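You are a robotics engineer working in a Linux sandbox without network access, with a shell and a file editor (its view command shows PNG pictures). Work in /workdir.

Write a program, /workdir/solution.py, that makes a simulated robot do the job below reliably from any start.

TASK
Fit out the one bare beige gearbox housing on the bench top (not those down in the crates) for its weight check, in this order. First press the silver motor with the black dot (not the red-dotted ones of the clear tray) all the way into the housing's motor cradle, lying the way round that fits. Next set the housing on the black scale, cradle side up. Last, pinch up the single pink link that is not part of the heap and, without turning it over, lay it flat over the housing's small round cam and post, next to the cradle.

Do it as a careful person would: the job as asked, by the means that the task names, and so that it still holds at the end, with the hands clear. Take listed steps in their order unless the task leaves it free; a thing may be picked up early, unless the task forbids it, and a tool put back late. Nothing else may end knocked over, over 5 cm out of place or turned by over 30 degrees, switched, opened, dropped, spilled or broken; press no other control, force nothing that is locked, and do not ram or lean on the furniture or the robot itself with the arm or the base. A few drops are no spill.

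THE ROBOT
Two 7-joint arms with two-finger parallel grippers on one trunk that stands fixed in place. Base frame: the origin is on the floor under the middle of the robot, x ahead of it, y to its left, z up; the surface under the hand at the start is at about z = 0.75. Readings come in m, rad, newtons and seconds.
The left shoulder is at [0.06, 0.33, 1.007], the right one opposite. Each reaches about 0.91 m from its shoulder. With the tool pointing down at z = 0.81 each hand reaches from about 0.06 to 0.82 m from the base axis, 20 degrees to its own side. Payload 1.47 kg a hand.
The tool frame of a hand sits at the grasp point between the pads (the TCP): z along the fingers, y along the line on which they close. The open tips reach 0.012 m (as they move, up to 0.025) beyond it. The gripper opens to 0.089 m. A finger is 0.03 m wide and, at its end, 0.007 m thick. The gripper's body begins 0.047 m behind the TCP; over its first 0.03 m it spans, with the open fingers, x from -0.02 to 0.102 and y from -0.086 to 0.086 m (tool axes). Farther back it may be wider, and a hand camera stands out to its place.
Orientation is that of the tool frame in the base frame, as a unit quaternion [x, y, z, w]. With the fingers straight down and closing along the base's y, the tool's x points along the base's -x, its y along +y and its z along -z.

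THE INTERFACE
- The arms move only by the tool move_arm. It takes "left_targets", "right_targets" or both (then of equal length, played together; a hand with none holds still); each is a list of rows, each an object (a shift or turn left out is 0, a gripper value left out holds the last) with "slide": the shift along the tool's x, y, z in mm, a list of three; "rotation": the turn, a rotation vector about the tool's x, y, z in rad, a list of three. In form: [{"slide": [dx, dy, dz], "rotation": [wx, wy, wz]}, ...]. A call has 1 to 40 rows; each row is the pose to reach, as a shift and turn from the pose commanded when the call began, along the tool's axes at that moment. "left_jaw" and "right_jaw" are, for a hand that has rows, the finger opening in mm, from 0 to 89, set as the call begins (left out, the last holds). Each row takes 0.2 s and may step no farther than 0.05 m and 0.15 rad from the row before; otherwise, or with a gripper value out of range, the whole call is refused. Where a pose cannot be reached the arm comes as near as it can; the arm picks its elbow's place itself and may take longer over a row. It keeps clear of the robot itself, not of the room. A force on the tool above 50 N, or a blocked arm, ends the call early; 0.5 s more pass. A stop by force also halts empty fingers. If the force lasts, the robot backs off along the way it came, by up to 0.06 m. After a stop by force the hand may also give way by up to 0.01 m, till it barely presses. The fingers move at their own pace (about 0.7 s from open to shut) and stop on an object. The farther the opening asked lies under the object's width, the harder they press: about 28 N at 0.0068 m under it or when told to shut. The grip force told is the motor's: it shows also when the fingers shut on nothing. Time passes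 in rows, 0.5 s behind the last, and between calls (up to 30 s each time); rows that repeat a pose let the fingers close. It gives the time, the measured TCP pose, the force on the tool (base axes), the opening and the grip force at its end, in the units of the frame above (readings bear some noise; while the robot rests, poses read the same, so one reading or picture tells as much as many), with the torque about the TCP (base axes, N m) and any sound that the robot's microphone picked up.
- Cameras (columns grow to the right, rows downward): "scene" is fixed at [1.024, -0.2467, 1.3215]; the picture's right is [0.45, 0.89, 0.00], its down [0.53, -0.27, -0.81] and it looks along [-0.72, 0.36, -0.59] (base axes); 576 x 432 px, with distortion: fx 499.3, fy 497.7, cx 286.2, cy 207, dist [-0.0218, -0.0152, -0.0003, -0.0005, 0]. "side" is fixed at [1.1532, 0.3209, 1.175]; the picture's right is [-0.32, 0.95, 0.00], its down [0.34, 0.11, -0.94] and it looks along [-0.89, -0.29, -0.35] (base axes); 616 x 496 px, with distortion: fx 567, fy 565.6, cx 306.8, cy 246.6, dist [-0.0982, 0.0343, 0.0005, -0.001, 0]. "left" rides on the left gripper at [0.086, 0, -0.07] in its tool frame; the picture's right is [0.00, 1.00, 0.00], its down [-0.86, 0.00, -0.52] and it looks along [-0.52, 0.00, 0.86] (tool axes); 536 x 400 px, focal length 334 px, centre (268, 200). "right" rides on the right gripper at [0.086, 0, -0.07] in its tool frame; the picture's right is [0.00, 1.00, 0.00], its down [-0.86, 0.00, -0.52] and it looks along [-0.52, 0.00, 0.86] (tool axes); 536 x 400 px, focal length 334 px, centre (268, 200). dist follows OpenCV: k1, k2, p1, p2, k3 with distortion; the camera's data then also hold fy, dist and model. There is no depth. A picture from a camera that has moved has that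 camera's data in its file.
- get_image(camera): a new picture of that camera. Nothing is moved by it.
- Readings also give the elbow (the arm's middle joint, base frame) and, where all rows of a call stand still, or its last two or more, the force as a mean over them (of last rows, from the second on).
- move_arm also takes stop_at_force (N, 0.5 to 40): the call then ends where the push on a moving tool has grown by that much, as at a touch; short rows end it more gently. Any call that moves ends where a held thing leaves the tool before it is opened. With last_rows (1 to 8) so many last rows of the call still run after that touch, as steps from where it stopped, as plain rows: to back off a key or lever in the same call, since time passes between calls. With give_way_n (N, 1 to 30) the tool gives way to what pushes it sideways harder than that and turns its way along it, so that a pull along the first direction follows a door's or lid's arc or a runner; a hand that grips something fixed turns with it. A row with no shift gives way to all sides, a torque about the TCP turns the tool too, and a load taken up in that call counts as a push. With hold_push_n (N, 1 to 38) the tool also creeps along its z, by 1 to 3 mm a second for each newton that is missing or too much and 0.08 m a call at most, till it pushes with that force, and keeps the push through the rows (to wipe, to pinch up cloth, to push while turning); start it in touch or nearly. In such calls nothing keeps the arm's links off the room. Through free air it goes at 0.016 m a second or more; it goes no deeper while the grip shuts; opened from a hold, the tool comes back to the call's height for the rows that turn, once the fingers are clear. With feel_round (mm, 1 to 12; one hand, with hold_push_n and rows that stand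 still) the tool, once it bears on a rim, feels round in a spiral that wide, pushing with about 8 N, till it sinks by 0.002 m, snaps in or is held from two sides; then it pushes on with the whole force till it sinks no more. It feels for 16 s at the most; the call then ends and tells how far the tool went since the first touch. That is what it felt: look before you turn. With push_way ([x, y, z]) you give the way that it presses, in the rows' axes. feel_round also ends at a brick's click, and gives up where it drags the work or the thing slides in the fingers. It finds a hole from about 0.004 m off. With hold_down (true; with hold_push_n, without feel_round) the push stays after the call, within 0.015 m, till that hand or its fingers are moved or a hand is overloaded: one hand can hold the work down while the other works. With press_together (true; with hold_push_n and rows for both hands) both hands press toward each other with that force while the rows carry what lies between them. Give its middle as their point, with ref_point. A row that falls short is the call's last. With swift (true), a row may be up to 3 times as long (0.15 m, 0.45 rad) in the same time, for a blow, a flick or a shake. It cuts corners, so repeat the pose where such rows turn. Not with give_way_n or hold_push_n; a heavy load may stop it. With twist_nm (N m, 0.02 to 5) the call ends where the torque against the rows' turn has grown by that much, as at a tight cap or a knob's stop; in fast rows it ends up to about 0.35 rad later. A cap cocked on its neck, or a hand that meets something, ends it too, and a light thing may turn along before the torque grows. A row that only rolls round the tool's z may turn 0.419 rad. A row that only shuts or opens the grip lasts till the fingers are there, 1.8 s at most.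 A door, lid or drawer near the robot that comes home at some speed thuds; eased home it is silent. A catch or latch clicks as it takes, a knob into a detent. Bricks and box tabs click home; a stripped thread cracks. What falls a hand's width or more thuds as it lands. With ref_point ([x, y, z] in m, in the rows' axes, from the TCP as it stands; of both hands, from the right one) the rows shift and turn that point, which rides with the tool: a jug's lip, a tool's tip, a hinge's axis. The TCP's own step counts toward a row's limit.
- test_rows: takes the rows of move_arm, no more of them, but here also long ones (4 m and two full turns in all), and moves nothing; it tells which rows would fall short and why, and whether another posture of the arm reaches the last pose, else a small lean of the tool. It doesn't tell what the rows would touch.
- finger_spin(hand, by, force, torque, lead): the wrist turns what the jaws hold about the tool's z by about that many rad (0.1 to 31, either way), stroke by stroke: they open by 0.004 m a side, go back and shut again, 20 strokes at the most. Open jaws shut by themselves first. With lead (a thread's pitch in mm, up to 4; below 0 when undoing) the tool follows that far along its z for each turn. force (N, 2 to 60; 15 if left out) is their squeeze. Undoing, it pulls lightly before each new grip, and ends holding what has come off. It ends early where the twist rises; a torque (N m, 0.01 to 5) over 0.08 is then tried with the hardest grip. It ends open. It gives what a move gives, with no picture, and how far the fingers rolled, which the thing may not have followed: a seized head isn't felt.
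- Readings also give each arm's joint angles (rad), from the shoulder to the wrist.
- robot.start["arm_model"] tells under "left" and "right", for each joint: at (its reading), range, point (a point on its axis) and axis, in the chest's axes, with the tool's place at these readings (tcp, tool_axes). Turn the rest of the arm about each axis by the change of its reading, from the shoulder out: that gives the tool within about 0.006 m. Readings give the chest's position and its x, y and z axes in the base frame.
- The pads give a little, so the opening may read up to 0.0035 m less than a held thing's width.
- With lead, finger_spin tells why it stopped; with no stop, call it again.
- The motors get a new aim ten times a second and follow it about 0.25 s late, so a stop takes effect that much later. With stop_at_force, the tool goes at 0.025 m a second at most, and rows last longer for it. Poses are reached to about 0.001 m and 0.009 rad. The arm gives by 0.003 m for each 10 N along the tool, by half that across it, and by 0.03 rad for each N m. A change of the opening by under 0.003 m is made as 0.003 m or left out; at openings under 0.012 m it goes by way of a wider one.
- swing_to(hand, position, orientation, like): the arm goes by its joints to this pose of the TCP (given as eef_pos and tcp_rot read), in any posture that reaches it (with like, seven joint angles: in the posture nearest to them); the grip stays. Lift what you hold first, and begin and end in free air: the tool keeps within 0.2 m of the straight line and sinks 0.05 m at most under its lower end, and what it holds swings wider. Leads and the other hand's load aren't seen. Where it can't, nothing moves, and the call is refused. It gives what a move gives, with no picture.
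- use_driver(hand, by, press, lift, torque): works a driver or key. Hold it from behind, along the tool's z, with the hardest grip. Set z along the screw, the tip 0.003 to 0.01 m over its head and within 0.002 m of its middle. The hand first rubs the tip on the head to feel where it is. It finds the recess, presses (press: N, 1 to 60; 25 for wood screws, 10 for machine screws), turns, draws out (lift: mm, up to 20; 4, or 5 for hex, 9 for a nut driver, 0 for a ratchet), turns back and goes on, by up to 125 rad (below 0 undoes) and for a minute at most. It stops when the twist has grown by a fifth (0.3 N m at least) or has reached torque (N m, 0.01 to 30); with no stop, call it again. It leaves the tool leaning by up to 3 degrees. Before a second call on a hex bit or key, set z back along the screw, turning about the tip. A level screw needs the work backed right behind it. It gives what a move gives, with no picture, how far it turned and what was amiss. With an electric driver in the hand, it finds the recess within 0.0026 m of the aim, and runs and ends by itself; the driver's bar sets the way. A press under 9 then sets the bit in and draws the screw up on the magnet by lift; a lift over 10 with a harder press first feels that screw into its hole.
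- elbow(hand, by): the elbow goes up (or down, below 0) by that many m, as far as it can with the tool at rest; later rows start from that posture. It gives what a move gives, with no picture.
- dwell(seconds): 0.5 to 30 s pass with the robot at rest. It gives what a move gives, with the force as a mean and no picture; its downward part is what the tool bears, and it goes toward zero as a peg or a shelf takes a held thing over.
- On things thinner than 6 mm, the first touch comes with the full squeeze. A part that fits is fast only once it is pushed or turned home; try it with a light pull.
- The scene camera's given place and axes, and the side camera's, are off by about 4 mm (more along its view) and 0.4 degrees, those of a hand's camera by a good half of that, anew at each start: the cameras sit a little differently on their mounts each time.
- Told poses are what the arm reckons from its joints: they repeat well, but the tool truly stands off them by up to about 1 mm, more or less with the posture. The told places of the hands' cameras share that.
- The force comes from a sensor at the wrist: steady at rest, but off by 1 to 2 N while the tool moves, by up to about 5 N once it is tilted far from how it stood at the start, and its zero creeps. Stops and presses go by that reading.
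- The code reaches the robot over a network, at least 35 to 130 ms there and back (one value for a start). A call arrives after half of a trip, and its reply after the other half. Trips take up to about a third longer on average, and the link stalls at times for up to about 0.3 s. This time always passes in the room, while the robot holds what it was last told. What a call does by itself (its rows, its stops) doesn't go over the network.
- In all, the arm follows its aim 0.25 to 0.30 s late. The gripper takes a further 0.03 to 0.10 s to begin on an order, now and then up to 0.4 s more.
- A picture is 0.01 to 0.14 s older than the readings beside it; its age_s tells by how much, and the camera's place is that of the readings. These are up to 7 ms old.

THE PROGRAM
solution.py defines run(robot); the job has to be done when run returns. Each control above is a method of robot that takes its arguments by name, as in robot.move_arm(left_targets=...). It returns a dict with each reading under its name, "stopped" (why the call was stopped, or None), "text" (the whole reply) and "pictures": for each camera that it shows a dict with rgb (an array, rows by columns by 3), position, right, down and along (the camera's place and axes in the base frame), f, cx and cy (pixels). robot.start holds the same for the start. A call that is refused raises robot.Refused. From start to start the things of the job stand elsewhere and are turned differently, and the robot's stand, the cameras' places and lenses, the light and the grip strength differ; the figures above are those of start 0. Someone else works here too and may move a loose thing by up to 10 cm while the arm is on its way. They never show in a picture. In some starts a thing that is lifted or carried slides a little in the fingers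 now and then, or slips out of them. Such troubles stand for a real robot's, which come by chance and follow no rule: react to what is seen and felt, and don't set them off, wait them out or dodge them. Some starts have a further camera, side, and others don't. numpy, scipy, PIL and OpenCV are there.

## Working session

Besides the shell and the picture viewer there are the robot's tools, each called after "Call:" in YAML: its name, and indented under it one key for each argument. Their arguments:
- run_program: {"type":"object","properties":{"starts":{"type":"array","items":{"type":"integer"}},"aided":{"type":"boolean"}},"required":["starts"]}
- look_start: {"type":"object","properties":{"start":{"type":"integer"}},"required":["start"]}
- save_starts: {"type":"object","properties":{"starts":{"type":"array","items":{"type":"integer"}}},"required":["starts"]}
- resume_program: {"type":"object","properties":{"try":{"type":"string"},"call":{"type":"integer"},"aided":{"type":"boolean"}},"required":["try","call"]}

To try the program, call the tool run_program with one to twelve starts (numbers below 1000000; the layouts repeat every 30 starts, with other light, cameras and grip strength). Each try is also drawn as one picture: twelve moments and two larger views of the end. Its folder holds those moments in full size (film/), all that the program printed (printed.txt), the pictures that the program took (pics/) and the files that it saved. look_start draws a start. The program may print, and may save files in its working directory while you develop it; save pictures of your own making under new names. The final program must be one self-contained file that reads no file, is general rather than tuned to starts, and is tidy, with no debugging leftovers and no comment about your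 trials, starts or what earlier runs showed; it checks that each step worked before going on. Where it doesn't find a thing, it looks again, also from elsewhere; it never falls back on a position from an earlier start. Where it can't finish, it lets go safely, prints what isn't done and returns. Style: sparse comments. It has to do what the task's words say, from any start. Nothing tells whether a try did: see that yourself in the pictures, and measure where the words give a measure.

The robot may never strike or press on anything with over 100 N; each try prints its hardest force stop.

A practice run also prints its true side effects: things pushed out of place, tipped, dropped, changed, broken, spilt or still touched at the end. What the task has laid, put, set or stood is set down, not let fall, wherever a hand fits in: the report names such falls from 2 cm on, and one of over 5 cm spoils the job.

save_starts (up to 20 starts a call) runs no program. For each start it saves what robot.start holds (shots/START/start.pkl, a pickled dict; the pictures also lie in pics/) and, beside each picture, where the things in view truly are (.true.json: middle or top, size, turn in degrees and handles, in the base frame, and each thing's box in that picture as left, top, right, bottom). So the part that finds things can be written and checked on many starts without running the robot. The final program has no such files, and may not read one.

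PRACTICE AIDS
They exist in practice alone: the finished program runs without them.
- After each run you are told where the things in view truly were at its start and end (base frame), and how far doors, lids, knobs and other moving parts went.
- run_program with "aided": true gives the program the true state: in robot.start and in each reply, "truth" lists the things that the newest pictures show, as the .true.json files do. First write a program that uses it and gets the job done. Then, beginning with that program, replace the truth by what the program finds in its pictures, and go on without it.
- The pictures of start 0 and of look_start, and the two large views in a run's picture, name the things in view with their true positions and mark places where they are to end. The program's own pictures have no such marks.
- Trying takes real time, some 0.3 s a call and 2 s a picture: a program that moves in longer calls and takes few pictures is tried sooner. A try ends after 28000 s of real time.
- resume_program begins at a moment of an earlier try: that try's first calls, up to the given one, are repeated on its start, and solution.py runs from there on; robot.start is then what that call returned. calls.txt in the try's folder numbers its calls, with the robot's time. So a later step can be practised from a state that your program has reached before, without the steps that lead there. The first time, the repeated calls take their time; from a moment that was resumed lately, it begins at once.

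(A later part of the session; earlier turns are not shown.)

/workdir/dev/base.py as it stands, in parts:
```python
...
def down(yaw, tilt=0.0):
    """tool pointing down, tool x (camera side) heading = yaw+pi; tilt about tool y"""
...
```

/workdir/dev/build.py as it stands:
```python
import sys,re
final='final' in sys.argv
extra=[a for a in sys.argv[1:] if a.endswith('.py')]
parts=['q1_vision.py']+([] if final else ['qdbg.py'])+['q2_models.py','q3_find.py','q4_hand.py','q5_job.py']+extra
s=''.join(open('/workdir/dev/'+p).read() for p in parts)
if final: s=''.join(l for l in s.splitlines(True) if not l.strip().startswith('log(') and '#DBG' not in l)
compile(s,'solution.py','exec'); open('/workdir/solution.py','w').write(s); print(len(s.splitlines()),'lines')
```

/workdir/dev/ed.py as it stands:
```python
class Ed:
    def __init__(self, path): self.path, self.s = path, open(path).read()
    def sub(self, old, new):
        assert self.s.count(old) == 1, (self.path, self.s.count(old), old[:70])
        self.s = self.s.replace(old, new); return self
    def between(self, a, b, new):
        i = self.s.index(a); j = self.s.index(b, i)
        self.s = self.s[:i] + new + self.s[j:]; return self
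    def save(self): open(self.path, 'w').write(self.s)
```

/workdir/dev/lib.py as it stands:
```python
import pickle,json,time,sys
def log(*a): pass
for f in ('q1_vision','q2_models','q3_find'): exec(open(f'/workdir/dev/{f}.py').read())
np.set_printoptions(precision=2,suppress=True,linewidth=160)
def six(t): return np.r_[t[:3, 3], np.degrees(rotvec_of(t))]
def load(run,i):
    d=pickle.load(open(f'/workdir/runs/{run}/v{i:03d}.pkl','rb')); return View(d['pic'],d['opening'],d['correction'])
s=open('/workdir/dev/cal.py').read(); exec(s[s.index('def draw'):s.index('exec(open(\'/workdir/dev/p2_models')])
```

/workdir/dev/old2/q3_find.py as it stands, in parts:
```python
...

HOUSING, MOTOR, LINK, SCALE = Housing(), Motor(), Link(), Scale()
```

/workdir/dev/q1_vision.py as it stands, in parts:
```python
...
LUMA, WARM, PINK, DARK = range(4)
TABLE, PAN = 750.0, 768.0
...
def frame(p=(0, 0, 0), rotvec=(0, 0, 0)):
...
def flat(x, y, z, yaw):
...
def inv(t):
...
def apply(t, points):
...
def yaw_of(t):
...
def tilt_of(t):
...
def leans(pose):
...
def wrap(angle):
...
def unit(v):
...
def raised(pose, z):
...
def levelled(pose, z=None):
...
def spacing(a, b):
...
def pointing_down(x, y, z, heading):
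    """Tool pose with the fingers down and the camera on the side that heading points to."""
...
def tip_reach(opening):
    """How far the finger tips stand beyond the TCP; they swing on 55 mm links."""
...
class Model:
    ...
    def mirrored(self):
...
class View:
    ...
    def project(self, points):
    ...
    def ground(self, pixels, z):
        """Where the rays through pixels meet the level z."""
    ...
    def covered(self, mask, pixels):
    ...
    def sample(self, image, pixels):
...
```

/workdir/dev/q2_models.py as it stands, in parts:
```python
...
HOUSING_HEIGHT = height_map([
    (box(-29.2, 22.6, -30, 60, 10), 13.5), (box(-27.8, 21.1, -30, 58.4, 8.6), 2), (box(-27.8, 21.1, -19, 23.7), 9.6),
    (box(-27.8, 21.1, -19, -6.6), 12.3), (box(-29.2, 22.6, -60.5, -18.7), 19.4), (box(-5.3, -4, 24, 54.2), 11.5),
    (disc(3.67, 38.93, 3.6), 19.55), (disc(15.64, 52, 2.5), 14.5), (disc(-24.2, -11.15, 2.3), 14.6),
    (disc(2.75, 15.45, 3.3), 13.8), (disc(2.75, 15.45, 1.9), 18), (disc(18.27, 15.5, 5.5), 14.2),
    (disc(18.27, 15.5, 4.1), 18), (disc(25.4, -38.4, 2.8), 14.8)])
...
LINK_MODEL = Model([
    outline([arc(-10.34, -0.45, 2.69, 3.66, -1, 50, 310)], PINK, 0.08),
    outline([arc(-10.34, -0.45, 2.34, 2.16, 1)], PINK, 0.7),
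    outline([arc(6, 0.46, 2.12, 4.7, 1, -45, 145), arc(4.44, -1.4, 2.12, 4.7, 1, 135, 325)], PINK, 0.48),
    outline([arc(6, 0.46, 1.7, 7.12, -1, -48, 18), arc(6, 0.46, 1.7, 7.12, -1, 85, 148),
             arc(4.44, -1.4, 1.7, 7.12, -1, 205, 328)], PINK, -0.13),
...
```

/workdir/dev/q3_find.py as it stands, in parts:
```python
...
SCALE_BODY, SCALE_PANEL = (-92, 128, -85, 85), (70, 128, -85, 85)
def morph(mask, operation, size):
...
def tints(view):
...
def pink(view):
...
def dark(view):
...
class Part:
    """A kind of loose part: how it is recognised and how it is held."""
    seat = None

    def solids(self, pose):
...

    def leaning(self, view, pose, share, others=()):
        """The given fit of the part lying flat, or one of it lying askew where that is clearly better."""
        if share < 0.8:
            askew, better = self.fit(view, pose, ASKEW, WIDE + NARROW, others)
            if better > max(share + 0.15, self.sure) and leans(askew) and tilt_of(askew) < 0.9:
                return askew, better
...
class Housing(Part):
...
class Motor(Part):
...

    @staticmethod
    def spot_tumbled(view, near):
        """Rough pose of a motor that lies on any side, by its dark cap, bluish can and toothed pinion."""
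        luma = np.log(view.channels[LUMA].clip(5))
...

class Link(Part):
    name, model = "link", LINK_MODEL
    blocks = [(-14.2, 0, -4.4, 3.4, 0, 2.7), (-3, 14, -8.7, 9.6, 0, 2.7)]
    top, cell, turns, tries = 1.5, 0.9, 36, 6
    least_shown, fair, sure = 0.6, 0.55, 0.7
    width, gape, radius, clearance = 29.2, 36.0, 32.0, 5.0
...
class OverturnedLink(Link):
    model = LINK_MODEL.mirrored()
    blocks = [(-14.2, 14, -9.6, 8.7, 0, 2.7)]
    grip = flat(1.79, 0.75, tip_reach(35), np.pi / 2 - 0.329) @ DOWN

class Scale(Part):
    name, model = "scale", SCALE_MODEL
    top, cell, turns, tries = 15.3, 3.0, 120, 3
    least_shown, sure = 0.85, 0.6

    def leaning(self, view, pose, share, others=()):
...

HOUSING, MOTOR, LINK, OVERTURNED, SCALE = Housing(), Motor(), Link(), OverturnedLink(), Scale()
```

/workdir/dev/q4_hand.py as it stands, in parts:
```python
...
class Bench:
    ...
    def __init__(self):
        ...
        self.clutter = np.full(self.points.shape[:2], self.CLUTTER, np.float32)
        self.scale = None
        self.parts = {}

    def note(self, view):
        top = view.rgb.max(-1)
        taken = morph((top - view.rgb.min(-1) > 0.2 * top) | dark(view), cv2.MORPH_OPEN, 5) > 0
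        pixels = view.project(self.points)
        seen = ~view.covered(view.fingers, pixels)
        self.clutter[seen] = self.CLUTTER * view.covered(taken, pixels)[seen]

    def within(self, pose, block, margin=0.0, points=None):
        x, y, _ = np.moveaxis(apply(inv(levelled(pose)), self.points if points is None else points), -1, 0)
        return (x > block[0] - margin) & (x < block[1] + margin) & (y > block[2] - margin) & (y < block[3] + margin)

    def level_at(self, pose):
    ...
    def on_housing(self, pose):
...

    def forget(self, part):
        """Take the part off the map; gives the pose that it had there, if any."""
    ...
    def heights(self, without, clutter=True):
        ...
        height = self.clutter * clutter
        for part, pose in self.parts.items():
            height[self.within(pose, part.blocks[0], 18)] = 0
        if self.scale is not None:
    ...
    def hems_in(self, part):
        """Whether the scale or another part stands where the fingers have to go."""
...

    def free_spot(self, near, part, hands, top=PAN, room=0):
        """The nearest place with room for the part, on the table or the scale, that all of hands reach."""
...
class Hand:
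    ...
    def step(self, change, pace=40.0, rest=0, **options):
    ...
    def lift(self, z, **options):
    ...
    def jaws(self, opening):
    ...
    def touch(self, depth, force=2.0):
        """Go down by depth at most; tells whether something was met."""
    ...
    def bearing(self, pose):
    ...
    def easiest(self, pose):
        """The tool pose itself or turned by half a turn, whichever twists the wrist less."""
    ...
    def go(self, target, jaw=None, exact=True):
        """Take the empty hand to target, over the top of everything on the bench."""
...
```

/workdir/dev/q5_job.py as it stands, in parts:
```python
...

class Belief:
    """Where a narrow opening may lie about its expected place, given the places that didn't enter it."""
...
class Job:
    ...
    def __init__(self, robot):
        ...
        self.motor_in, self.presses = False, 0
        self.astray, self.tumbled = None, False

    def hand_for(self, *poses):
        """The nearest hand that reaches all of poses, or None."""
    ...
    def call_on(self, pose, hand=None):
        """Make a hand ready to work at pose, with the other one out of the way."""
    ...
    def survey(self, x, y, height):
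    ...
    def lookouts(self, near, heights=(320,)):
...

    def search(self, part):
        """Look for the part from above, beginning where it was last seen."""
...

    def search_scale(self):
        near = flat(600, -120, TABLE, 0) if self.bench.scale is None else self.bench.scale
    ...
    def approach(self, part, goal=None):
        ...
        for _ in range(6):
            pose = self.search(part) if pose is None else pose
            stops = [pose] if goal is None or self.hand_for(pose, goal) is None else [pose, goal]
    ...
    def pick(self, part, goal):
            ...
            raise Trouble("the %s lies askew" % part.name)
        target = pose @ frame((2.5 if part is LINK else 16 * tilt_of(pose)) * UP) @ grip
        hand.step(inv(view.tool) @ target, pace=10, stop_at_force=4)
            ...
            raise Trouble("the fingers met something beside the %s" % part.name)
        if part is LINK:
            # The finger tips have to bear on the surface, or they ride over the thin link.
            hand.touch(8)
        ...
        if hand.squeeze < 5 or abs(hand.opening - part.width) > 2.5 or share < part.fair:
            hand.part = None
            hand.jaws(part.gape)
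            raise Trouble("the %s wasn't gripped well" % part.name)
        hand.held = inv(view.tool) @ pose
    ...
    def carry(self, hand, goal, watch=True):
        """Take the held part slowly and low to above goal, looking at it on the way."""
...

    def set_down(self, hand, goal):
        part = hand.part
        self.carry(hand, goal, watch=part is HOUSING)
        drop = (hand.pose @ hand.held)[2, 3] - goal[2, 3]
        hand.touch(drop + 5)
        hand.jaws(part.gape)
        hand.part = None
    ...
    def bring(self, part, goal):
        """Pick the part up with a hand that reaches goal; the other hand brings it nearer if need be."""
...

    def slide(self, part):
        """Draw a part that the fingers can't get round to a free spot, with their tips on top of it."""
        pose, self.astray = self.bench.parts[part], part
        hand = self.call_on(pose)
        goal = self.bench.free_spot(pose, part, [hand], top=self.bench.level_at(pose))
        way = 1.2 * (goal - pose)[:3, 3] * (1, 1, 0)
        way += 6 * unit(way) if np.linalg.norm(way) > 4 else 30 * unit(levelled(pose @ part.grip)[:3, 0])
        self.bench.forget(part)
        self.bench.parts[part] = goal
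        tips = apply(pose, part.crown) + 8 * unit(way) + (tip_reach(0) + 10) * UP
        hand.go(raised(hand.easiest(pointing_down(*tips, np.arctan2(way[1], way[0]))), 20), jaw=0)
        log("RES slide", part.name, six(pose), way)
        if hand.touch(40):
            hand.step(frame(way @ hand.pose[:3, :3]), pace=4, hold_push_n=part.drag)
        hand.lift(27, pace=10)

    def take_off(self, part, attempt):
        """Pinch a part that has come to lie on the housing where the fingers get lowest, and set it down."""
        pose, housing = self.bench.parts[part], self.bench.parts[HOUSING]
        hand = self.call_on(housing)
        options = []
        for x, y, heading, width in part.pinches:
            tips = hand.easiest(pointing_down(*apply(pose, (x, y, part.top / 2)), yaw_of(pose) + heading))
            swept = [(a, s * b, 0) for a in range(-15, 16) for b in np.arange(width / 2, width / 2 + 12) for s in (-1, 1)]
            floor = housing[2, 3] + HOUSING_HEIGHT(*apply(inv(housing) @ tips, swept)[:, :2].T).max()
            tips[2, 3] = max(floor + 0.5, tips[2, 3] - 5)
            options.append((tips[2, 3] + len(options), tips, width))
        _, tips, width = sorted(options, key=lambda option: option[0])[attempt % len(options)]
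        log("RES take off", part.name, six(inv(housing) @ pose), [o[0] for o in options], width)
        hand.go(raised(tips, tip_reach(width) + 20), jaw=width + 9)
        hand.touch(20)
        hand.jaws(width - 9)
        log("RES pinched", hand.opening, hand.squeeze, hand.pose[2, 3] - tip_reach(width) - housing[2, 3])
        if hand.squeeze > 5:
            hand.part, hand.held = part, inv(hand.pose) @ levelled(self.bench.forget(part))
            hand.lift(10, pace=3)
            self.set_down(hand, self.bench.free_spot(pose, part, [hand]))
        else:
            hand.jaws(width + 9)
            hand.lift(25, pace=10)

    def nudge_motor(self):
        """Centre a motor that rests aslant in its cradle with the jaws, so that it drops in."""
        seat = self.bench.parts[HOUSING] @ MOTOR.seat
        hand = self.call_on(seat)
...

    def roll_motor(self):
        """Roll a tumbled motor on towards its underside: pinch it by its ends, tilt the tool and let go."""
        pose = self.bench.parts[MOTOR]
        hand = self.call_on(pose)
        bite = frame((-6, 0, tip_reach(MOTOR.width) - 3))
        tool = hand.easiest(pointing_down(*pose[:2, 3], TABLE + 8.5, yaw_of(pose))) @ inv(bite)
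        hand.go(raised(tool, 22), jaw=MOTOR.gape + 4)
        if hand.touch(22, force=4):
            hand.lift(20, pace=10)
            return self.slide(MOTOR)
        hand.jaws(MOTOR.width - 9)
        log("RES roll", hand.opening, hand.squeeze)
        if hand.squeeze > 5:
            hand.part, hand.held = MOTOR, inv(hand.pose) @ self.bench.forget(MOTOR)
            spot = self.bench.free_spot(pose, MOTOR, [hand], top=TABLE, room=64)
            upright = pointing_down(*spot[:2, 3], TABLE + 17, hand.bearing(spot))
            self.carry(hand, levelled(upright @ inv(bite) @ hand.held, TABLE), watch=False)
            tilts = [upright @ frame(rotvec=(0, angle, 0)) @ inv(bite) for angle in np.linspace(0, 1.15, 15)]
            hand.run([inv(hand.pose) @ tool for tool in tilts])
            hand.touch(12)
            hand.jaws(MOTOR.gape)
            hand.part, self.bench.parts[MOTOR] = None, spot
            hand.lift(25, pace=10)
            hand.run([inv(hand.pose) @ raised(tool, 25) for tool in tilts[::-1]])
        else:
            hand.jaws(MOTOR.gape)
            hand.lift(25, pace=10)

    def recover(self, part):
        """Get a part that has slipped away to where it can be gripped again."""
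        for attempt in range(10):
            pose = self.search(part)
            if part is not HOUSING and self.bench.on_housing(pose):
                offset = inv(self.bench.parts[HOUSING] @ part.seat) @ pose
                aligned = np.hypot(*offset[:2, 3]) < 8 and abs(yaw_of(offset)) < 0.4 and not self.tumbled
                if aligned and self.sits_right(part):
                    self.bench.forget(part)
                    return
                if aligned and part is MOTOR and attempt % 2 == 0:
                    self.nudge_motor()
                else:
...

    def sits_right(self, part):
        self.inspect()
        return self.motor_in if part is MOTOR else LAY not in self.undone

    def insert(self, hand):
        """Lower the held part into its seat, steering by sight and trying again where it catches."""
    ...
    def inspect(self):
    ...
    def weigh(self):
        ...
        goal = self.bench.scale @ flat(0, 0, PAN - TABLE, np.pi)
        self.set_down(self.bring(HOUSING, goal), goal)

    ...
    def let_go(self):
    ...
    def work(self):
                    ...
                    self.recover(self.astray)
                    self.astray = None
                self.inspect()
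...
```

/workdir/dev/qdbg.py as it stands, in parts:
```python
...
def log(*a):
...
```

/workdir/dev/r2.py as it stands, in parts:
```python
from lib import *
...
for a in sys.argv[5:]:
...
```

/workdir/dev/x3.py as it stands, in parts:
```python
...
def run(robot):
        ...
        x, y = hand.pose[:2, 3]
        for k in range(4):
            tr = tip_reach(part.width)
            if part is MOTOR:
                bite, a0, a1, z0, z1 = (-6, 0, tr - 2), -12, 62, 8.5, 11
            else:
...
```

```bash
cd /workdir/dev; python - <<'EOF'
from ed import Ed
e = Ed('q3_find.py')
e.between("\n    @staticmethod\n    def spot_tumbled", "class Link(Part):", '''

class TumbledMotor(Motor):
    """The motor lying on any other side than its own."""
    def spot(self, view, levels):
        """Rough pose about the picture's middle, by the dark cap, the bluish can and the toothed pinion."""
        luma = np.log(view.channels[LUMA].clip(5))
        tint = view.rgb @ np.float32((-1, 0.5, 0.5)) / np.exp(luma)
        images = (luma, tint, np.abs(luma - cv2.GaussianBlur(luma, (0, 0), 2)) * (tint > -0.14))
        grid = np.stack(np.meshgrid(*[np.arange(-90.0, 90)] * 2, 12), -1)[:, :, 0]

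        def patch(image, x, y, width, length):
            return np.roll(cv2.blur(image, (width, length)), (-y, -x), (0, 1))

        found = []
        for yaw in np.radians(np.arange(0, 360, 5)):
            points = apply(flat(*view.ground(view.centre, TABLE), yaw), grid)
            pixels = view.project(points)
            light, blue, rough = (view.sample(image, pixels) for image in images)
            cap = np.maximum(patch(light, -4, 13, 5, 3), patch(light, 4, 13, 5, 3))
            signs = [(patch(light, 0, 6, 13, 5) - cap) / 0.5,
                     np.maximum(patch(light, 0, 20, 13, 3) - cap, -patch(blue, 0, 20, 13, 3)) / 0.4,
                     np.minimum(patch(blue, 0, 5, 13, 7), patch(blue, 0, -3, 13, 7)) / 0.04,
                     patch(rough, 0, -14, 3, 7) / 0.17]
            hidden = patch(view.covered(view.fingers, pixels).astype(np.float32), 0, 0, 15, 37) > 0.1
            score = np.prod(np.tanh(np.maximum(signs, 0)), 0) * ~hidden * (np.abs(patch(blue, 0, 13, 13, 3)) < 0.12)
            found.append((score.max(), *points.reshape(-1, 3)[score.argmax(), :2], yaw))
        found = np.array(found)
        best = found[found[:, 0].argmax()]
        log("RES tumbled", best)
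        if best[0] < 0.1:
            return None
        offsets = np.c_[found[:, 1:3] - best[1:3], wrap(found[:, 3] - best[3])]
        weights = found[:, 0] ** 2 * np.all(np.abs(offsets) < (8, 8, 0.5), 1)
        x, y, yaw = best[1:] + np.average(offsets, 0, weights)
        return flat(x, y, TABLE, yaw)


''')
e.sub("if share < 0.8:", "if self.may_lean and share <= self.sure:").sub("max(share + 0.15, self.sure)", "max(share + 0.15, self.sure + 0.03)")
e.sub('''    def leaning(self, view, pose, share, others=()):
        return pose, share

''', '').sub("    seat = None\n", "    may_lean, thin = True, False\n").sub("least_shown, sure = 0.85, 0.6", "least_shown, sure, may_lean = 0.85, 0.6, False")
e.sub("    model = LINK_MODEL.mirrored()\n", "    model, may_lean = LINK_MODEL.mirrored(), False\n")
e.sub("    name, model = \"link\", LINK_MODEL\n", "    name, model, thin = \"link\", LINK_MODEL, True\n")
e.sub("least_shown, fair, sure = 0.6, 0.55, 0.7", "least_shown, fair, sure = 0.6, 0.55, 0.71")
e.sub("HOUSING, MOTOR, LINK, OVERTURNED, SCALE = Housing(), Motor(), Link(), OverturnedLink(), Scale()",
      "HOUSING, MOTOR, LINK, SCALE = Housing(), Motor(), Link(), Scale()\nTUMBLED, OVERTURNED = TumbledMotor(), OverturnedLink()\nWAYS_TO_LIE = {\"housing\": [HOUSING], \"motor\": [MOTOR, TUMBLED], \"link\": [OVERTURNED, LINK]}")
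e.save()

e = Ed('q4_hand.py')
e.sub("        self.scale = None\n", "        self.red = np.zeros_like(self.clutter, bool)\n        self.scale = None\n")
e.between("    def note(self, view):", "    def within(", '''    def note(self, view):
        """Coloured and dark patches count as things of the clutter's height, thin pink ones as low."""
        top, thin = view.rgb.max(-1), pink(view)
        taken = morph((top - view.rgb.min(-1) > 0.2 * top) | dark(view), cv2.MORPH_OPEN, 5) > 0
        red = morph(tints(view)[1] > 0.33, cv2.MORPH_OPEN, 9) > 0
        pixels = view.project(self.points)
        seen = ~view.covered(view.fingers, pixels)
        height = np.maximum(self.CLUTTER * view.covered(taken & ~thin, pixels), 3 * view.covered(thin, pixels))
        self.clutter[seen], self.red[seen] = height[seen], view.covered(red, pixels)[seen]

''')
e.sub("        for part, pose in self.parts.items():\n            for block in part.blocks if", "        height[self.red] = self.CLUTTER * clutter\n        for part, pose in self.parts.items():\n            for block in part.blocks if")
e.sub("def free_spot(self, near, part, hands, top=PAN, room=0):", "def free_spot(self, near, part, hands, top=PAN, room=0):")
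e.save()

e = Ed('q5_job.py')
e.sub("self.astray, self.tumbled = None, False", "self.astray = None")
e.between('    def search(self, part):', '    def search_scale(', '''    def search(self, part, astray=False):
        """Look for the part from above, beginning where it was last seen. Gives the way in which it lies."""
        near = self.bench.forget(part)
        loose = astray and part is not HOUSING
        levels = [TABLE, PAN] + ([self.bench.parts[HOUSING][2, 3] + 12] if loose else [])
        for spot in self.lookouts(near, (220, 320) if astray else (320,)):
            view = self.survey(*spot)
            for kind in WAYS_TO_LIE[part.name] if astray else [part]:
                pose = kind.spot(view, levels)
                if pose is None or kind is TUMBLED and spacing(pose, near) > 80:
                    continue
                if kind is not TUMBLED and not leans(pose) and not (loose and self.bench.on_housing(pose)):
                    level = self.bench.level_at(pose)
                    x, y, _ = view.ground(view.project(apply(pose, (0, 0, kind.top))), level + kind.top)
                    pose = flat(x, y, level, yaw_of(pose))
                self.bench.parts[kind] = pose
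                log("RES found", type(kind).__name__, six(pose), np.degrees(tilt_of(pose)))
                return kind
        raise LookupError("the %s is nowhere to be seen" % part.name)

''')
e.sub("pose = self.search(part) if pose is None else pose", "pose = self.bench.parts[self.search(part)] if pose is None else pose")
e.sub("(2.5 if part is LINK else 16", "(2.5 if part.thin else 16").sub("        if part is LINK:\n            # The finger", "        if part.thin:\n            # The finger").sub("        if part is LINK:\n            start[2, 3]", "        if part.thin:\n            start[2, 3]")
e.sub("            hand.part = None\n            hand.jaws(part.gape)\n            raise", "            hand.part, self.astray = None, part\n            hand.jaws(part.gape)\n            raise")
e.sub("def set_down(self, hand, goal):", "def set_down(self, hand, goal, watch=False):").sub("self.carry(hand, goal, watch=part is HOUSING)", "self.carry(hand, goal, watch)")
e.sub("self.set_down(self.bring(HOUSING, goal), goal)", "self.set_down(self.bring(HOUSING, goal), goal, watch=True)")
e.sub('''        way += 6 * unit(way) if np.linalg.norm(way) > 4 else 30 * unit(levelled(pose @ part.grip)[:3, 0])
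''', '''        if np.linalg.norm(way) < 4:
            return
''').sub("way = 1.2 * (goal", "way = 1.3 * (goal")
e.between("    def nudge_motor(", "    def roll_motor(", "")
e.between("    def roll_motor(", "    def sits_right(", '''    def roll_motor(self):
        """Roll a tumbled motor on towards its underside: pinch it by its ends, tilt the tool and let go."""
        pose = self.bench.parts[TUMBLED]
        spot = self.bench.free_spot(flat(440, pose[1, 3] / 4, TABLE, 0), TUMBLED, self.hands, top=TABLE, room=56)
        hand = self.call_on(pose, self.hand_for(pose, spot))
        bite = frame((-6, 0, tip_reach(MOTOR.width) - 3))
        hand.go(hand.easiest(pointing_down(*pose[:2, 3], TABLE + 30.5, yaw_of(pose))) @ inv(bite), jaw=MOTOR.gape + 4)
        if hand.touch(22, force=4):
            hand.lift(20, pace=10)
            self.slide(TUMBLED)
            return
        hand.jaws(MOTOR.width - 9)
        log("RES roll", hand.opening, hand.squeeze, six(spot))
        if hand.squeeze > 5:
            hand.part, hand.held = TUMBLED, inv(hand.pose) @ self.bench.forget(TUMBLED)
            upright = pointing_down(*spot[:2, 3], TABLE + 17, hand.bearing(spot))
            self.carry(hand, levelled(upright @ inv(bite) @ hand.held, TABLE), watch=False)
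            hand.run([inv(hand.pose) @ upright @ frame(rotvec=(0, tilt, 0)) @ inv(bite) for tilt in np.linspace(0, 1.2, 16)])
            hand.touch(12)
            hand.part, self.bench.parts[TUMBLED] = None, spot
        hand.jaws(MOTOR.gape)
        hand.lift(40, pace=10)

    def tip_link_back(self, attempt):
        """Let a link that has landed on its back tip over the scale's low edge, which rights it again."""
        edge = self.bench.scale @ flat(SCALE_BODY[0] - TIPS[attempt % len(TIPS)], 0, PAN - TABLE, -np.pi / 2)
        hand = self.bring(OVERTURNED, edge)
        self.set_down(hand, edge)

    def recover(self, part):
        """Get a part that has slipped away to where it can be gripped again."""
        for attempt in range(10):
            self.astray = part = self.search(part, astray=True)
            pose = self.bench.parts[part]
            if part is not HOUSING and self.bench.on_housing(pose):
                if part in (MOTOR, LINK) and self.sits_right(part):
                    self.bench.forget(part)
                    return
                self.take_off(part, attempt)
            elif leans(pose) and part is HOUSING:
                return
            elif leans(pose) or self.bench.hems_in(part):
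                self.slide(part)
            elif part is TUMBLED:
                self.roll_motor()
            elif part is OVERTURNED:
                self.tip_link_back(attempt)
            else:
                return
        raise LookupError("the %s can't be got at" % part.name)

''')
e.sub('''    def sits_right(self, part):
        self.inspect()
''', '''    def sits_right(self, part):
        if spacing(self.bench.parts[part], self.bench.parts[HOUSING] @ part.seat) > 6:
            return False
        self.inspect()
''')
e.sub("class Belief:", "TIPS = (2, 4, 0.5)\n\n\nclass Belief:")
e.save()
EOF
cat > x5.py <<'EOF'

def run(robot):
    job = Job(robot)
    job.search_scale()
    job.search(HOUSING)
    part = job.search(LINK)
    for d, yaw in ((1, -90), (2, -90), (3, -90), (4, -90), (5, -90), (6, -90), (2, 90), (4, 90), (6, 90), (2, 0), (5, 0), (2, 180), (5, 180)):
        edge = job.bench.scale @ flat(SCALE_BODY[0] - d, 0, PAN - TABLE, np.radians(yaw))
        try:
            hand = job.bring(part, edge)
            job.carry(hand, edge, False)
            hand.touch(7); z = (hand.pose @ hand.held)[2, 3]
            hand.jaws(part.gape); hand.part = None; job.bench.parts[part] = edge; hand.lift(27, pace=10)
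            before = part
            part = job.search(part, True)
            log("RES TIP", d, yaw, type(before).__name__, z, "FLIPPED" if part is not before else "same", six(inv(edge) @ job.bench.parts[part]))
            for _ in range(3):
                if leans(job.bench.parts[part]) or job.bench.hems_in(part):
                    job.slide(part); part = job.search(part, True)
        except Trouble as t:
            log("RES TROUBLE", t); job.let_go(); part = job.search(part, True)
EOF
python build.py x5.py
```

```text
1364 lines
```

Call:
run_program:
  starts: [13]
  aided: true

```text
start 13: the program crashed; ended at 345 s after 136 calls; force stops 0; side effects: link tipped; link doesn't lie flat; picture: runs/029_start13/film.png
truly, at the start (base frame, m): bare housing middle [0.391, 0.18, 0.761], turned -59.0 degrees; parts scale pan top [0.577, -0.07, 0.768], turned 90.0 degrees; crank link middle [0.333, 0.028, 0.752], turned 97.0 degrees; cam and post top [0.412, 0.176, 0.765], turned -59.0 degrees; parts scale middle [0.595, -0.07, 0.759], turned 90.0 degrees; reject dish middle [0.54, 0.135, 0.762], turned 90.0 degrees; rubber stamp middle [0.65, -0.22, 0.789], turned -180.0 degrees; black-dotted motor middle [0.443, 0.08, 0.757], turned 90.0 degrees; marker pen middle [0.61, 0.13, 0.759], turned 102.0 degrees; ink pad middle [0.575, -0.325, 0.758], turned 90.0 degrees; parts scale tare button middle [0.681, -0.015, 0.769], slid to -0.0 (shut 0.0, open 0.002); toy motor middle [0.725, 0.182, 0.772], turned 92.0 degrees; toy motor middle [0.725, 0.156, 0.772], turned 91.0 degrees; toy motor middle [0.726, 0.132, 0.772], turned 93.0 degrees; toy motor middle [0.727, 0.107, 0.772], turned 92.0 degrees; toy motor middle [0.767,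 0.208, 0.772], turned 91.0 degrees
truly, at the end (base frame, m): bare housing middle [0.391, 0.18, 0.761], turned -59.0 degrees; parts scale pan top [0.577, -0.07, 0.768], turned 90.0 degrees; crank link middle [0.479, -0.055, 0.756], turned -91.0 degrees; cam and post top [0.412, 0.176, 0.765], turned -59.0 degrees; ink pad middle [0.575, -0.325, 0.758], turned 90.0 degrees; black-dotted motor middle [0.443, 0.08, 0.757], turned 90.0 degrees; reject dish middle [0.54, 0.135, 0.762], turned 90.0 degrees; motor cover middle [0.682, 0.551, 0.756], turned 165.0 degrees; marker pen middle [0.61, 0.13, 0.759], turned 102.0 degrees; rubber stamp middle [0.65, -0.22, 0.789], turned -180.0 degrees; motor tester plug middle [0.75, -0.4, 0.802], turned 90.0 degrees
truly, parts that move: parts scale tare button slides from 0 (shut) to 2 (open) mm: -0 at the start, -0 to -0 on the way, -0 at the end; contact arm turns from -4 (shut) to 100 (open) degrees: 100 at the start, 100 to 100 on the way, 100 at the end; count key slides from 0 (shut) to 2 (open) mm: -0 at the start, -0 to -0 on the way, -0 at the end; zero key slides from 0 (shut) to 2 (open) mm: -0 at the start, -0 to -0 on the way, -0 at the end
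Traceback (most recent call last):
  File "solution.py", line 1358, in run
    part = job.search(part, True)
  File "solution.py", line 953, in search
    raise LookupError("the %s is nowhere to be seen" % part.name)
LookupError: the link is nowhere to be seen
```

```bash
cd /workdir/dev; ./show.sh 029_start13 | grep -v "inspect\|found"
```

```text
== 029_start13
v9 picked link 29.20 23.70 [ 0.34 0.73 -0. 0.01 0. 0.37] 0.83
v10 TIP 1 -90 Link 767.56 FLIPPED [ -4.29 -17.57 -18. 0. 0. -38.64]
v10 slide link [ 465.6 -66.05 750. -0. -0. -128.67] [-13.77 0.07 0. ]
v13 picked link 29.20 26.80 [ 0.12 -0.64 -0. -0. -0. 0.94] 0.42
v13 TROUBLE the link wasn't gripped well
v16 picked link 29.20 23.50 [ 0.22 -0.17 -0. -0. 0. -1.2 ] 0.56
```

```bash
cd /workdir/dev; python - <<'EOF'
from ed import Ed
e = Ed('q3_find.py')
e.sub("    model, may_lean = LINK_MODEL.mirrored(), False\n", "    model, may_lean, fair = LINK_MODEL.mirrored(), False, 0.35\n")
e.sub('''class Scale(Part):''', '''class ProppedLink(Link):
    """The link standing against something, too steeply for its outline to be made out."""
    pinches = [(0, 0, np.pi / 2, 28), (0, 0, 0, 10)]

    def spot(self, view, levels):
        """Middle and long axis of the link-sized pink patch that is nearest to the picture's middle."""
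        count, labels = cv2.connectedComponents(morph(pink(view), cv2.MORPH_CLOSE, 7))
        found = []
        for label in range(1, count):
            points = view.ground(np.argwhere(labels == label)[:, ::-1], TABLE)
            points = view.ground(view.project(points), levels[0] + 20)[:, :2].astype(np.float32)
            middle, sides, angle = cv2.minAreaRect(points)
            if 14 < max(sides) < 34 and len(points) > 60:
                found.append(flat(*middle, levels[0] + 20, np.radians(angle + 90 * (sides[1] > sides[0]))))
        return min(found, default=None, key=lambda pose: spacing(pose, view.camera))


class Scale(Part):''')
e.sub('''            points = view.ground(np.argwhere(labels == label)[:, ::-1], TABLE)
            points = view.ground(view.project(points), levels[0] + 20)[:, :2].astype(np.float32)
            middle, sides, angle = cv2.minAreaRect(points)
''', '''            points = view.ground(np.argwhere(labels == label)[:, ::-1], PAN)
            middle, sides, angle = cv2.minAreaRect(np.float32(points[:, :2]))
''').sub("flat(*middle, levels[0] + 20,", "flat(*middle, TABLE,")
e.sub("TUMBLED, OVERTURNED = TumbledMotor(), OverturnedLink()", "TUMBLED, OVERTURNED, PROPPED = TumbledMotor(), OverturnedLink(), ProppedLink()").sub("[OVERTURNED, LINK]", "[OVERTURNED, LINK, PROPPED]")
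e.sub("    may_lean, thin = True, False\n", "    may_lean, thin, rough = True, False, False\n")
e.sub('''than its own."""\n''', '''than its own."""\n    rough = True\n\n''')
e.sub("    pinches = [(0, 0, np.pi / 2, 28), (0, 0, 0, 10)]\n", "    rough, pinches = True, [(0, 0, np.pi / 2, 28)]\n")
e.save()

e = Ed('q4_hand.py')
e.sub('''    def forget(self, part):''', '''    def floor(self, points):
        """The highest level of the table, the scale and the housing under any of the points."""
        housing = self.parts[HOUSING]
        on_top = HOUSING_HEIGHT(*apply(inv(housing), points)[:, :2].T).max()
        level = PAN if self.within(self.scale, SCALE_BODY, 1, points).any() else TABLE
        return max(level, housing[2, 3] + on_top) if on_top else level

    def forget(self, part):''')
e.save()

e = Ed('q5_job.py')
e.sub("kind is TUMBLED and spacing", "kind.rough and spacing").sub("if kind is not TUMBLED and not leans", "if not kind.rough and not leans")
e.between("    def take_off(", "    def roll_motor(", '''    def take_off(self, part, attempt):
        """Pinch a part that lies on or against something where the fingers get lowest, and set it down."""
        pose = self.bench.parts[part]
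        hand = self.call_on(pose)
        options = []
        for x, y, heading, width in part.pinches:
            middle = hand.easiest(pointing_down(*apply(pose, (x, y, part.top / 2)), yaw_of(pose) + heading))
            swept = np.mgrid[-16:17, width / 2:width / 2 + 12, :1].reshape(3, -1).T
            swept = np.vstack([swept, -swept])
            places = [(middle @ frame((aside, 0, 0)), abs(aside)) for aside in (0, 4, -4, 8, -8, 11, -11, 14, -14)]
            options.append(min(((max(self.bench.floor(apply(tips, swept)) + 0.5, tips[2, 3] - 5), aside, tips, width)
                                for tips, aside in places), key=lambda option: option[0] + option[1] / 3))
        z, aside, tips, width = sorted(options, key=lambda option: option[0])[attempt % len(options)]
        log("RES take off", part.name, six(inv(self.bench.parts[HOUSING]) @ pose), np.array([o[:2] for o in options]).ravel(), width)
        tips[2, 3] = z + tip_reach(width) + 25
        hand.go(tips, jaw=width + 9)
        hand.touch(25)
        hand.jaws(width - 11)
        log("RES pinched", hand.opening, hand.squeeze, hand.pose[2, 3] - tip_reach(width) - z)
        if hand.squeeze > 5:
            hand.part, hand.held = part, inv(hand.pose) @ levelled(self.bench.forget(part), min(z, pose[2, 3]))
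            hand.lift(10, pace=3)
            self.set_down(hand, self.bench.free_spot(pose, part, [hand]))
        else:
            hand.jaws(width + 9)
            hand.lift(25, pace=10)

''')
e.sub("if part is not HOUSING and self.bench.on_housing(pose):\n                if part in", "if part is PROPPED or part is not HOUSING and self.bench.on_housing(pose):\n                if part in")
e.save()
e = Ed('x5.py')
e.sub("for _ in range(3):\n", "for k in range(4):\n                if part is PROPPED:\n                    job.take_off(part, k); part = job.search(part, True); continue\n")
e.sub("((1, -90), (2, -90),", "((2, -90), (1, -90), (0.3, -90), (2, -90),")
e.save()
EOF
python build.py x5.py
```

```text
1393 lines
```

Call:
run_program:
  starts: [13]
  aided: true

```text
start 13: the program ran to its end; ended at 849 s after 462 calls; force stops 0; side effects: link tipped; picture: runs/030_start13/film.png
truly, at the start (base frame, m): bare housing middle [0.391, 0.18, 0.761], turned -59.0 degrees; parts scale pan top [0.577, -0.07, 0.768], turned 90.0 degrees; crank link middle [0.333, 0.028, 0.752], turned 97.0 degrees; cam and post top [0.412, 0.176, 0.765], turned -59.0 degrees; parts scale middle [0.595, -0.07, 0.759], turned 90.0 degrees; reject dish middle [0.54, 0.135, 0.762], turned 90.0 degrees; rubber stamp middle [0.65, -0.22, 0.789], turned -180.0 degrees; black-dotted motor middle [0.443, 0.08, 0.757], turned 90.0 degrees; marker pen middle [0.61, 0.13, 0.759], turned 102.0 degrees; ink pad middle [0.575, -0.325, 0.758], turned 90.0 degrees; parts scale tare button middle [0.681, -0.015, 0.769], slid to -0.0 (shut 0.0, open 0.002); toy motor middle [0.725, 0.182, 0.772], turned 92.0 degrees; toy motor middle [0.725, 0.156, 0.772],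 turned 91.0 degrees; toy motor middle [0.726, 0.132, 0.772], turned 93.0 degrees; toy motor middle [0.727, 0.107, 0.772], turned 92.0 degrees; toy motor middle [0.767, 0.208, 0.772], turned 91.0 degrees
truly, at the end (base frame, m): bare housing middle [0.391, 0.18, 0.761], turned -59.0 degrees; parts scale pan top [0.577, -0.07, 0.768], turned 90.0 degrees; crank link middle [0.485, -0.053, 0.751], turned -97.0 degrees; cam and post top [0.412, 0.176, 0.765], turned -59.0 degrees; black-dotted motor middle [0.443, 0.08, 0.757], turned 90.0 degrees; parts scale middle [0.595, -0.07, 0.759], turned 90.0 degrees; reject dish middle [0.54, 0.135, 0.762], turned 90.0 degrees; parts scale tare button middle [0.681, -0.015, 0.769], slid to -0.0 (shut 0.0, open 0.002); marker pen middle [0.61, 0.13, 0.759], turned 102.0 degrees; rubber stamp middle [0.65, -0.22, 0.789], turned -180.0 degrees; ink pad middle [0.575, -0.325, 0.758], turned 90.0 degrees; piece counter middle [0.75, 0.015, 0.759], turned 90.0 degrees; toy motor middle [0.727, 0.107, 0.772], turned 92.0 degrees; count key middle [0.768, 0.006, 0.768], slid to -0.0 (shut 0.0, open 0.002); toy motor middle [0.726, 0.132, 0.772], turned 93.0 degrees; zero key middle [0.768, 0.03, 0.768], slid to -0.0 (shut 0.0, open 0.002)
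truly, parts that move: parts scale tare button slides from 0 (shut) to 2 (open) mm: -0 at the start, -0 to -0 on the way, -0 at the end; contact arm turns from -4 (shut) to 100 (open) degrees: 100 at the start, 100 to 100 on the way, 100 at the end; count key slides from 0 (shut) to 2 (open) mm: -0 at the start, -0 to -0 on the way, -0 at the end; zero key slides from 0 (shut) to 2 (open) mm: -0 at the start, -0 to -0 on the way, -0 at the end
```

```bash
cd /workdir/dev; ./show.sh 030_start13 | grep -v "inspect\|found"
```

```text
== 030_start13
v9 picked link 29.20 24.40 [ 0.43 0.24 -0. 0.02 0. -0.29] 0.84
v10 TIP 2 -90 Link 767.36 FLIPPED [ -6.35 -9.96 -18. 0. 0. -21.83]
v10 slide link [ 472. -64.05 750. -0. -0. -111.82] [-27.3 28.66 0. ]
v13 picked link 29.20 27.80 [ 0.03 -0.67 -0. -0. -0. -3.37] 0.56
v14 TIP 1 -90 OverturnedLink 767.46 FLIPPED [ -8.51 -12. -18. 0. 0. 15.26]
v14 slide link [470.96 -61.88 750. 0. 0. -74.72] [-20.75 15.45 0. ]
v17 picked link 29.20 26.50 [ 0.61 -0.05 -0. 0.01 0. -0.18] 0.93
v18 TIP 0.30 -90 Link 776.15 FLIPPED [ -6.61 -21.89 -18. 0. 0. -24.8 ]
v18 slide link [ 461.77 -63.79 750. -0. -0. -114.78] [-8.8 2.33 0. ]
v21 picked link 29.20 23.60 [ 0.42 -0.19 -0. 0. 0. 0.11] 0.62
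v22 TIP 2 -90 OverturnedLink 767.35 FLIPPED [-13.04 -4.1 -18. 0. 0. 178.69]
v22 take off link [247.9 -47.77 0. 0. 0. 147.67] [750.5 14. ] 28
v22 pinched 29.20 27.60 -0.90
v23 take off link [235.97 -69.11 0. 0. 0. 147.41] [750.5 0. ] 28
v23 pinched 29.20 28.20 -0.40
v24 take off link [237.18 -68.13 0. 0. 0. 149.05] [750.5 0. ] 28
v24 pinched 29.20 27.90 0.20
v25 take off link [237.15 -67.65 0. 0. 0. 149.24] [750.5 0. ] 28
v25 pinched 29.20 27.60 -0.50
v29 picked link 28.40 26.70 [ 3.08 -3.46 0. 0. 0. -1.88] 0.21
v29 TROUBLE the link wasn't gripped well
v33 picked link 28.40 26.60 [ 2.37 -3.79 0. -0. -0. -0.63] 0.17
v33 TROUBLE the link wasn't gripped well
v37 picked link 28.40 27.10 [ 3.41 -3.42 0. 0. 0. -5.65] 0.13
v37 TROUBLE the link wasn't gripped well
v39 slide link [471.93 -51.03 748.61 -0. 0.01 175.18] [-22.01 32.53 0. ]
v39 TROUBLE the fingers met something beside the link
v41 slide link [ 467.83 -37.01 749.51 0. 0.01 -177.13] [-16.68 -1.28 0. ]
v41 TROUBLE the fingers met something beside the link
v44 picked link 29.20 23.90 [ 0.55 0.2 -0. 0. -0. 0.35] 0.89
v45 TIP 4 90 Link 767.25 FLIPPED [-17.27 12.47 -18. 0. 0. 18.03]
v47 picked link 29.20 26.90 [ 1.18 0.87 0. 0. -0.01 2.12] 0.49
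v48 TIP 6 90 OverturnedLink 775.96 same [ -9.39 2.53 -18. 0. 0. 17.32]
v48 slide link [475.44 -79.78 750. 0. 0. 107.34] [-26.57 -13.28 0. ]
v51 picked link 29.20 27.00 [ 0.74 0.02 -0. 0. -0. 1.64] 0.58
v52 TIP 2 0 OverturnedLink 777.85 same [-16.62 -3.9 -18. 0. 0. -15.71]
v52 slide link [465.34 -74.3 750. 0. 0. -15.7 ] [-23.85 0.39 0. ]
v55 picked link 29.20 26.80 [ 0.23 -0.52 -0. 0. -0.01 1.14] 0.60
v56 TIP 5 0 OverturnedLink 775.76 same [ -7.49 3.3 -18. 0. 0. 88.25]
v56 slide link [471.47 -67.1 750. 0. 0. 88.27] [-37.01 1.43 0. ]
v59 picked link 29.20 27.50 [ 1.04 0.45 0. 0.01 -0.01 1.51] 0.60
v60 TIP 2 180 OverturnedLink 767.36 FLIPPED [ 20.17 14.38 -18. -0. -0. -141.57]
v60 slide link [461.8 -84.78 750. 0. 0. 38.44] [ -8.84 -22.39 0. ]
v63 picked link 29.20 21.90 [ 0.7 -0.21 -0. -0. -0. 0.47] 0.90
v64 TIP 5 180 Link 778.15 FLIPPED [ 0.42 -9.12 -18. -0. -0. -92.14]
v64 take off link [251.61 -49.21 0. 0. 0. 146.84] [750.5 14. ] 28
v64 pinched 16.80 0.00 -0.10
v65 take off link [250.75 -48.2 0. 0. 0. 151.74] [750.5 14. ] 28
v65 pinched 16.80 0.10 -0.30
v66 take off link [250.55 -47.77 0. 0. 0. 149.25] [750.5 14. ] 28
v66 pinched 16.80 0.00 0.50
v67 take off link [249.87 -47.82 0. 0. 0. 149.31] [750.5 14. ] 28
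v67 pinched 16.80 0.10 -0.60
```

```bash
cd /workdir/dev; python r2.py 470 -58 752 40 030_start13:22,23,26,27,64,65,67,68; grep -A3 "look 2[2367] \|look 6[47] " ../runs/030_start13/log.txt | grep "spot\|found" | cut -c1-120
```

```text
spot link [0.22 0.21 0.2  0.2  0.18 0.18 0.18 0.17 0.17 0.17 0.16 0.16 0.16 0.16 0.15 0.15 0.14 0.  ]
spot link [0.24 0.21 0.21 0.2  0.2  0.19 0.19 0.18 0.18 0.17 0.17 0.16 0.14 0.14 0.13 0.13 0.   0.  ]
RES found ProppedLink [477.85 -57.36 750.     0.     0.    88.71] 0.00
spot link [0.28 0.26 0.25 0.25 0.22 0.22 0.22 0.18 0.18 0.18 0.17 0.16 0.15 0.15 0.14 0.13 0.12 0.  ]
spot link [0.29 0.28 0.26 0.23 0.21 0.2  0.2  0.2  0.19 0.19 0.18 0.18 0.18 0.17 0.16 0.1  0.   0.  ]
RES found ProppedLink [453.42 -58.14 750.     0.     0.    88.45] 0.00
spot link [0.29 0.28 0.27 0.26 0.22 0.21 0.21 0.2  0.2  0.2  0.19 0.19 0.18 0.18 0.17 0.16 0.15 0.15]
spot link [0.31 0.28 0.28 0.25 0.24 0.22 0.21 0.21 0.21 0.2  0.2  0.2  0.17 0.16 0.16 0.15 0.13 0.  ]
RES found ProppedLink [454.83 -57.63 750.     0.     0.    90.51] 0.00
spot link [0.62 0.46 0.38 0.29 0.28 0.27 0.27 0.27 0.26 0.25 0.25 0.25 0.23 0.22 0.22 0.22 0.21 0.19]
spot link [0.41 0.39 0.39 0.38 0.36 0.36 0.34 0.3  0.27 0.24 0.24 0.24 0.23 0.23 0.21 0.2  0.19 0.19]
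RES found ProppedLink [478.54 -61.28 750.     0.     0.    87.88] 0.00
spot link [0.41 0.38 0.34 0.28 0.27 0.26 0.26 0.25 0.25 0.24 0.21 0.19 0.18 0.17 0.15 0.14 0.14]
spot link [0.41 0.39 0.38 0.36 0.3  0.28 0.26 0.21 0.21 0.2  0.19 0.19 0.19 0.12 0.   0.   0.   0.  ]
RES found ProppedLink [478.83 -59.07 750.     0.     0.    90.34] 0.00
```

View /workdir/dev/a.png

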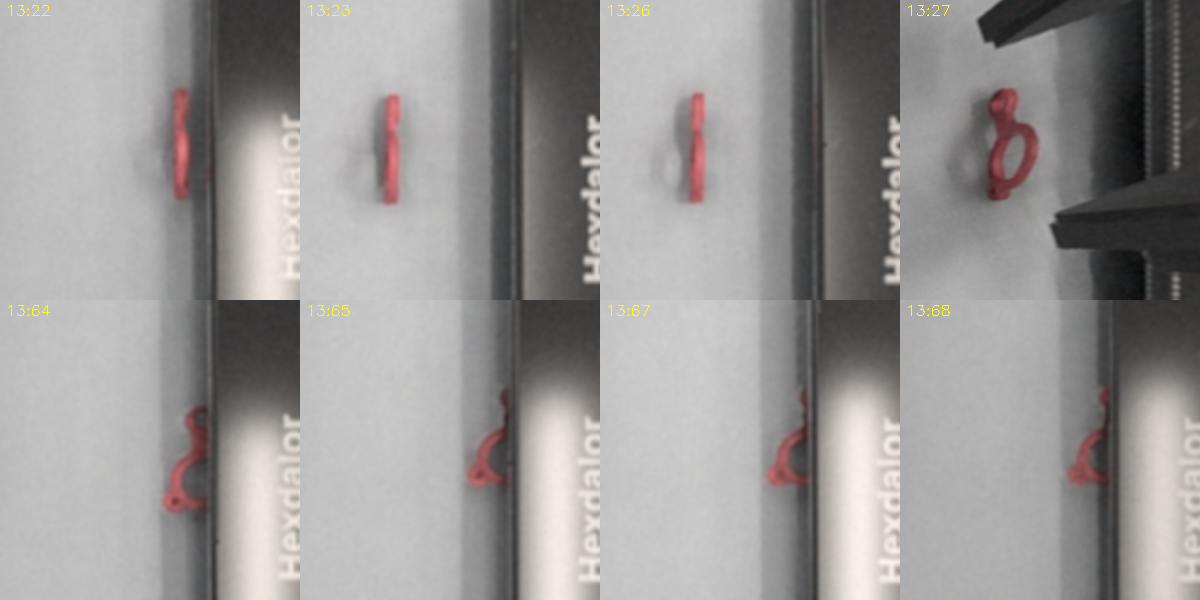

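```bash
cd /workdir/dev; python - <<'EOF'
from ed import Ed
e = Ed('q5_job.py')
e.between("    def slide(", "    def roll_motor(", '''    def slide(self, part):
        """Draw a part that the fingers can't get round to a free spot, with their tips on top of it."""
        pose, self.astray = self.bench.parts[part], part
        hand, level = self.call_on(pose), self.bench.level_at(pose)
        goal = self.bench.free_spot(pose, part, [hand], top=level)
        way = 1.3 * (goal - pose)[:3, 3] * (1, 1, 0)
        if np.linalg.norm(way) < 4:
            way = 9 * levelled(pose)[:3, 1]
        for ahead in range(4, 22, 2):
            tips = pointing_down(*(apply(pose, part.crown) + ahead * unit(way)), np.arctan2(way[1], way[0]))
            if part is HOUSING or self.bench.floor(tips, (-16.5, 16.5, -8, 8)) < level + part.crown[2] - 1:
                break
        self.bench.forget(part)
        self.bench.parts[part] = goal
        hand.go(raised(hand.easiest(tips), tip_reach(0) + 30), jaw=0)
        log("RES slide", part.name, six(pose), way, ahead)
        if hand.touch(30 + tips[2, 3] - level):
            hand.step(frame(way @ hand.pose[:3, :3]), pace=4, hold_push_n=part.drag)
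        hand.lift(27, pace=10)

    def take_off(self, part, attempt):
        """Pinch a part that has come to lie on the housing where the fingers get lowest, and set it down."""
        pose = self.bench.parts[part]
        hand = self.call_on(pose)
        options = []
        for x, y, heading, width in part.pinches:
            tips = hand.easiest(pointing_down(*apply(pose, (x, y, part.top / 2)), yaw_of(pose) + heading))
            floor = max(self.bench.floor(tips, (-16, 16, side * width / 2, side * (width / 2 + 12))) for side in (-1, 1))
            options.append((max(floor + 0.5, tips[2, 3] - 5), tips, width))
        z, tips, width = sorted(options, key=lambda option: option[0])[attempt % len(options)]
        log("RES take off", part.name, six(inv(self.bench.parts[HOUSING]) @ pose), np.array([o[0] for o in options]), width)
        tips[2, 3] = z + tip_reach(width) + 25
        hand.go(tips, jaw=width + 9)
        hand.touch(25)
        hand.jaws(width - 9)
        log("RES pinched", hand.opening, hand.squeeze, hand.pose[2, 3] - tip_reach(width) - z)
        if hand.squeeze > 5:
            hand.part, hand.held = part, inv(hand.pose) @ levelled(self.bench.forget(part), z - part.top)
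            hand.lift(10, pace=3)
            self.set_down(hand, self.bench.free_spot(pose, part, [hand]))
        else:
            hand.jaws(width + 9)
            hand.lift(25, pace=10)

''')
e.sub("if part is PROPPED or part is not HOUSING and self.bench.on_housing(pose):", "if part is not HOUSING and self.bench.on_housing(pose):")
e.sub("elif leans(pose) or self.bench.hems_in(part):", "elif part is PROPPED or leans(pose) or self.bench.hems_in(part):")
e.sub("        hand.touch(drop + 5)\n", "        hand.touch(drop + 5 + part.top * part.rough)\n") if False else None
e.sub("TIPS = (2, 4, 0.5)\n\n\n", "").sub("def tip_link_back(self, attempt):", "def tip_link_back(self):").sub("self.tip_link_back(attempt)", "self.tip_link_back()").sub("SCALE_BODY[0] - TIPS[attempt % len(TIPS)]", "SCALE_BODY[0] - 1.5")
e.sub('''        hand = self.bring(OVERTURNED, edge)
        self.set_down(hand, edge)
''', '''        self.set_down(self.bring(OVERTURNED, edge), edge)
''')
e.sub("hand.touch(drop + 5)", "hand.touch(drop + 12)")
e.save()
e = Ed('q4_hand.py')
e.sub('''    def floor(self, points):
        """The highest level of the table, the scale and the housing under any of the points."""
        housing = self.parts[HOUSING]
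''', '''    def floor(self, pose, block):
        """The highest level of the table, the scale and the housing under a rectangle about pose."""
        housing = self.parts[HOUSING]
        points = apply(pose, np.mgrid[block[0]:block[1]:34j, block[2]:block[3]:17j, :1].reshape(3, -1).T)
''').save()
e = Ed('q3_find.py')
e.sub("    rough, pinches = True, [(0, 0, np.pi / 2, 28)]\n", "    rough, crown, pinches = True, (0, 0, 2.3), [(0, 0, np.pi / 2, 28), (0, 0, 0, 12)]\n").save()
e = Ed('q5_job.py')
e.sub('''                if not kind.rough and not leans(pose) and not (loose and self.bench.on_housing(pose)):
                    level = self.bench.level_at(pose)
''', '''                level = self.bench.level_at(pose)
                if kind.rough:
                    pose = levelled(pose, level)
                elif not leans(pose) and not (loose and self.bench.on_housing(pose)):
''').save()
EOF
cat > f.py <<'EOF'
FAULT_TABLE = {15: [("motor", 22), ("link", 20)], 16: [("motor", 17), ("housing", 110), ("link", 6)], 17: [("motor", 6), ("link", 95)], 18: [("motor", 25), ("link", 85)]}
EOF
python build.py f.py x4.py
```

```text
1400 lines
```

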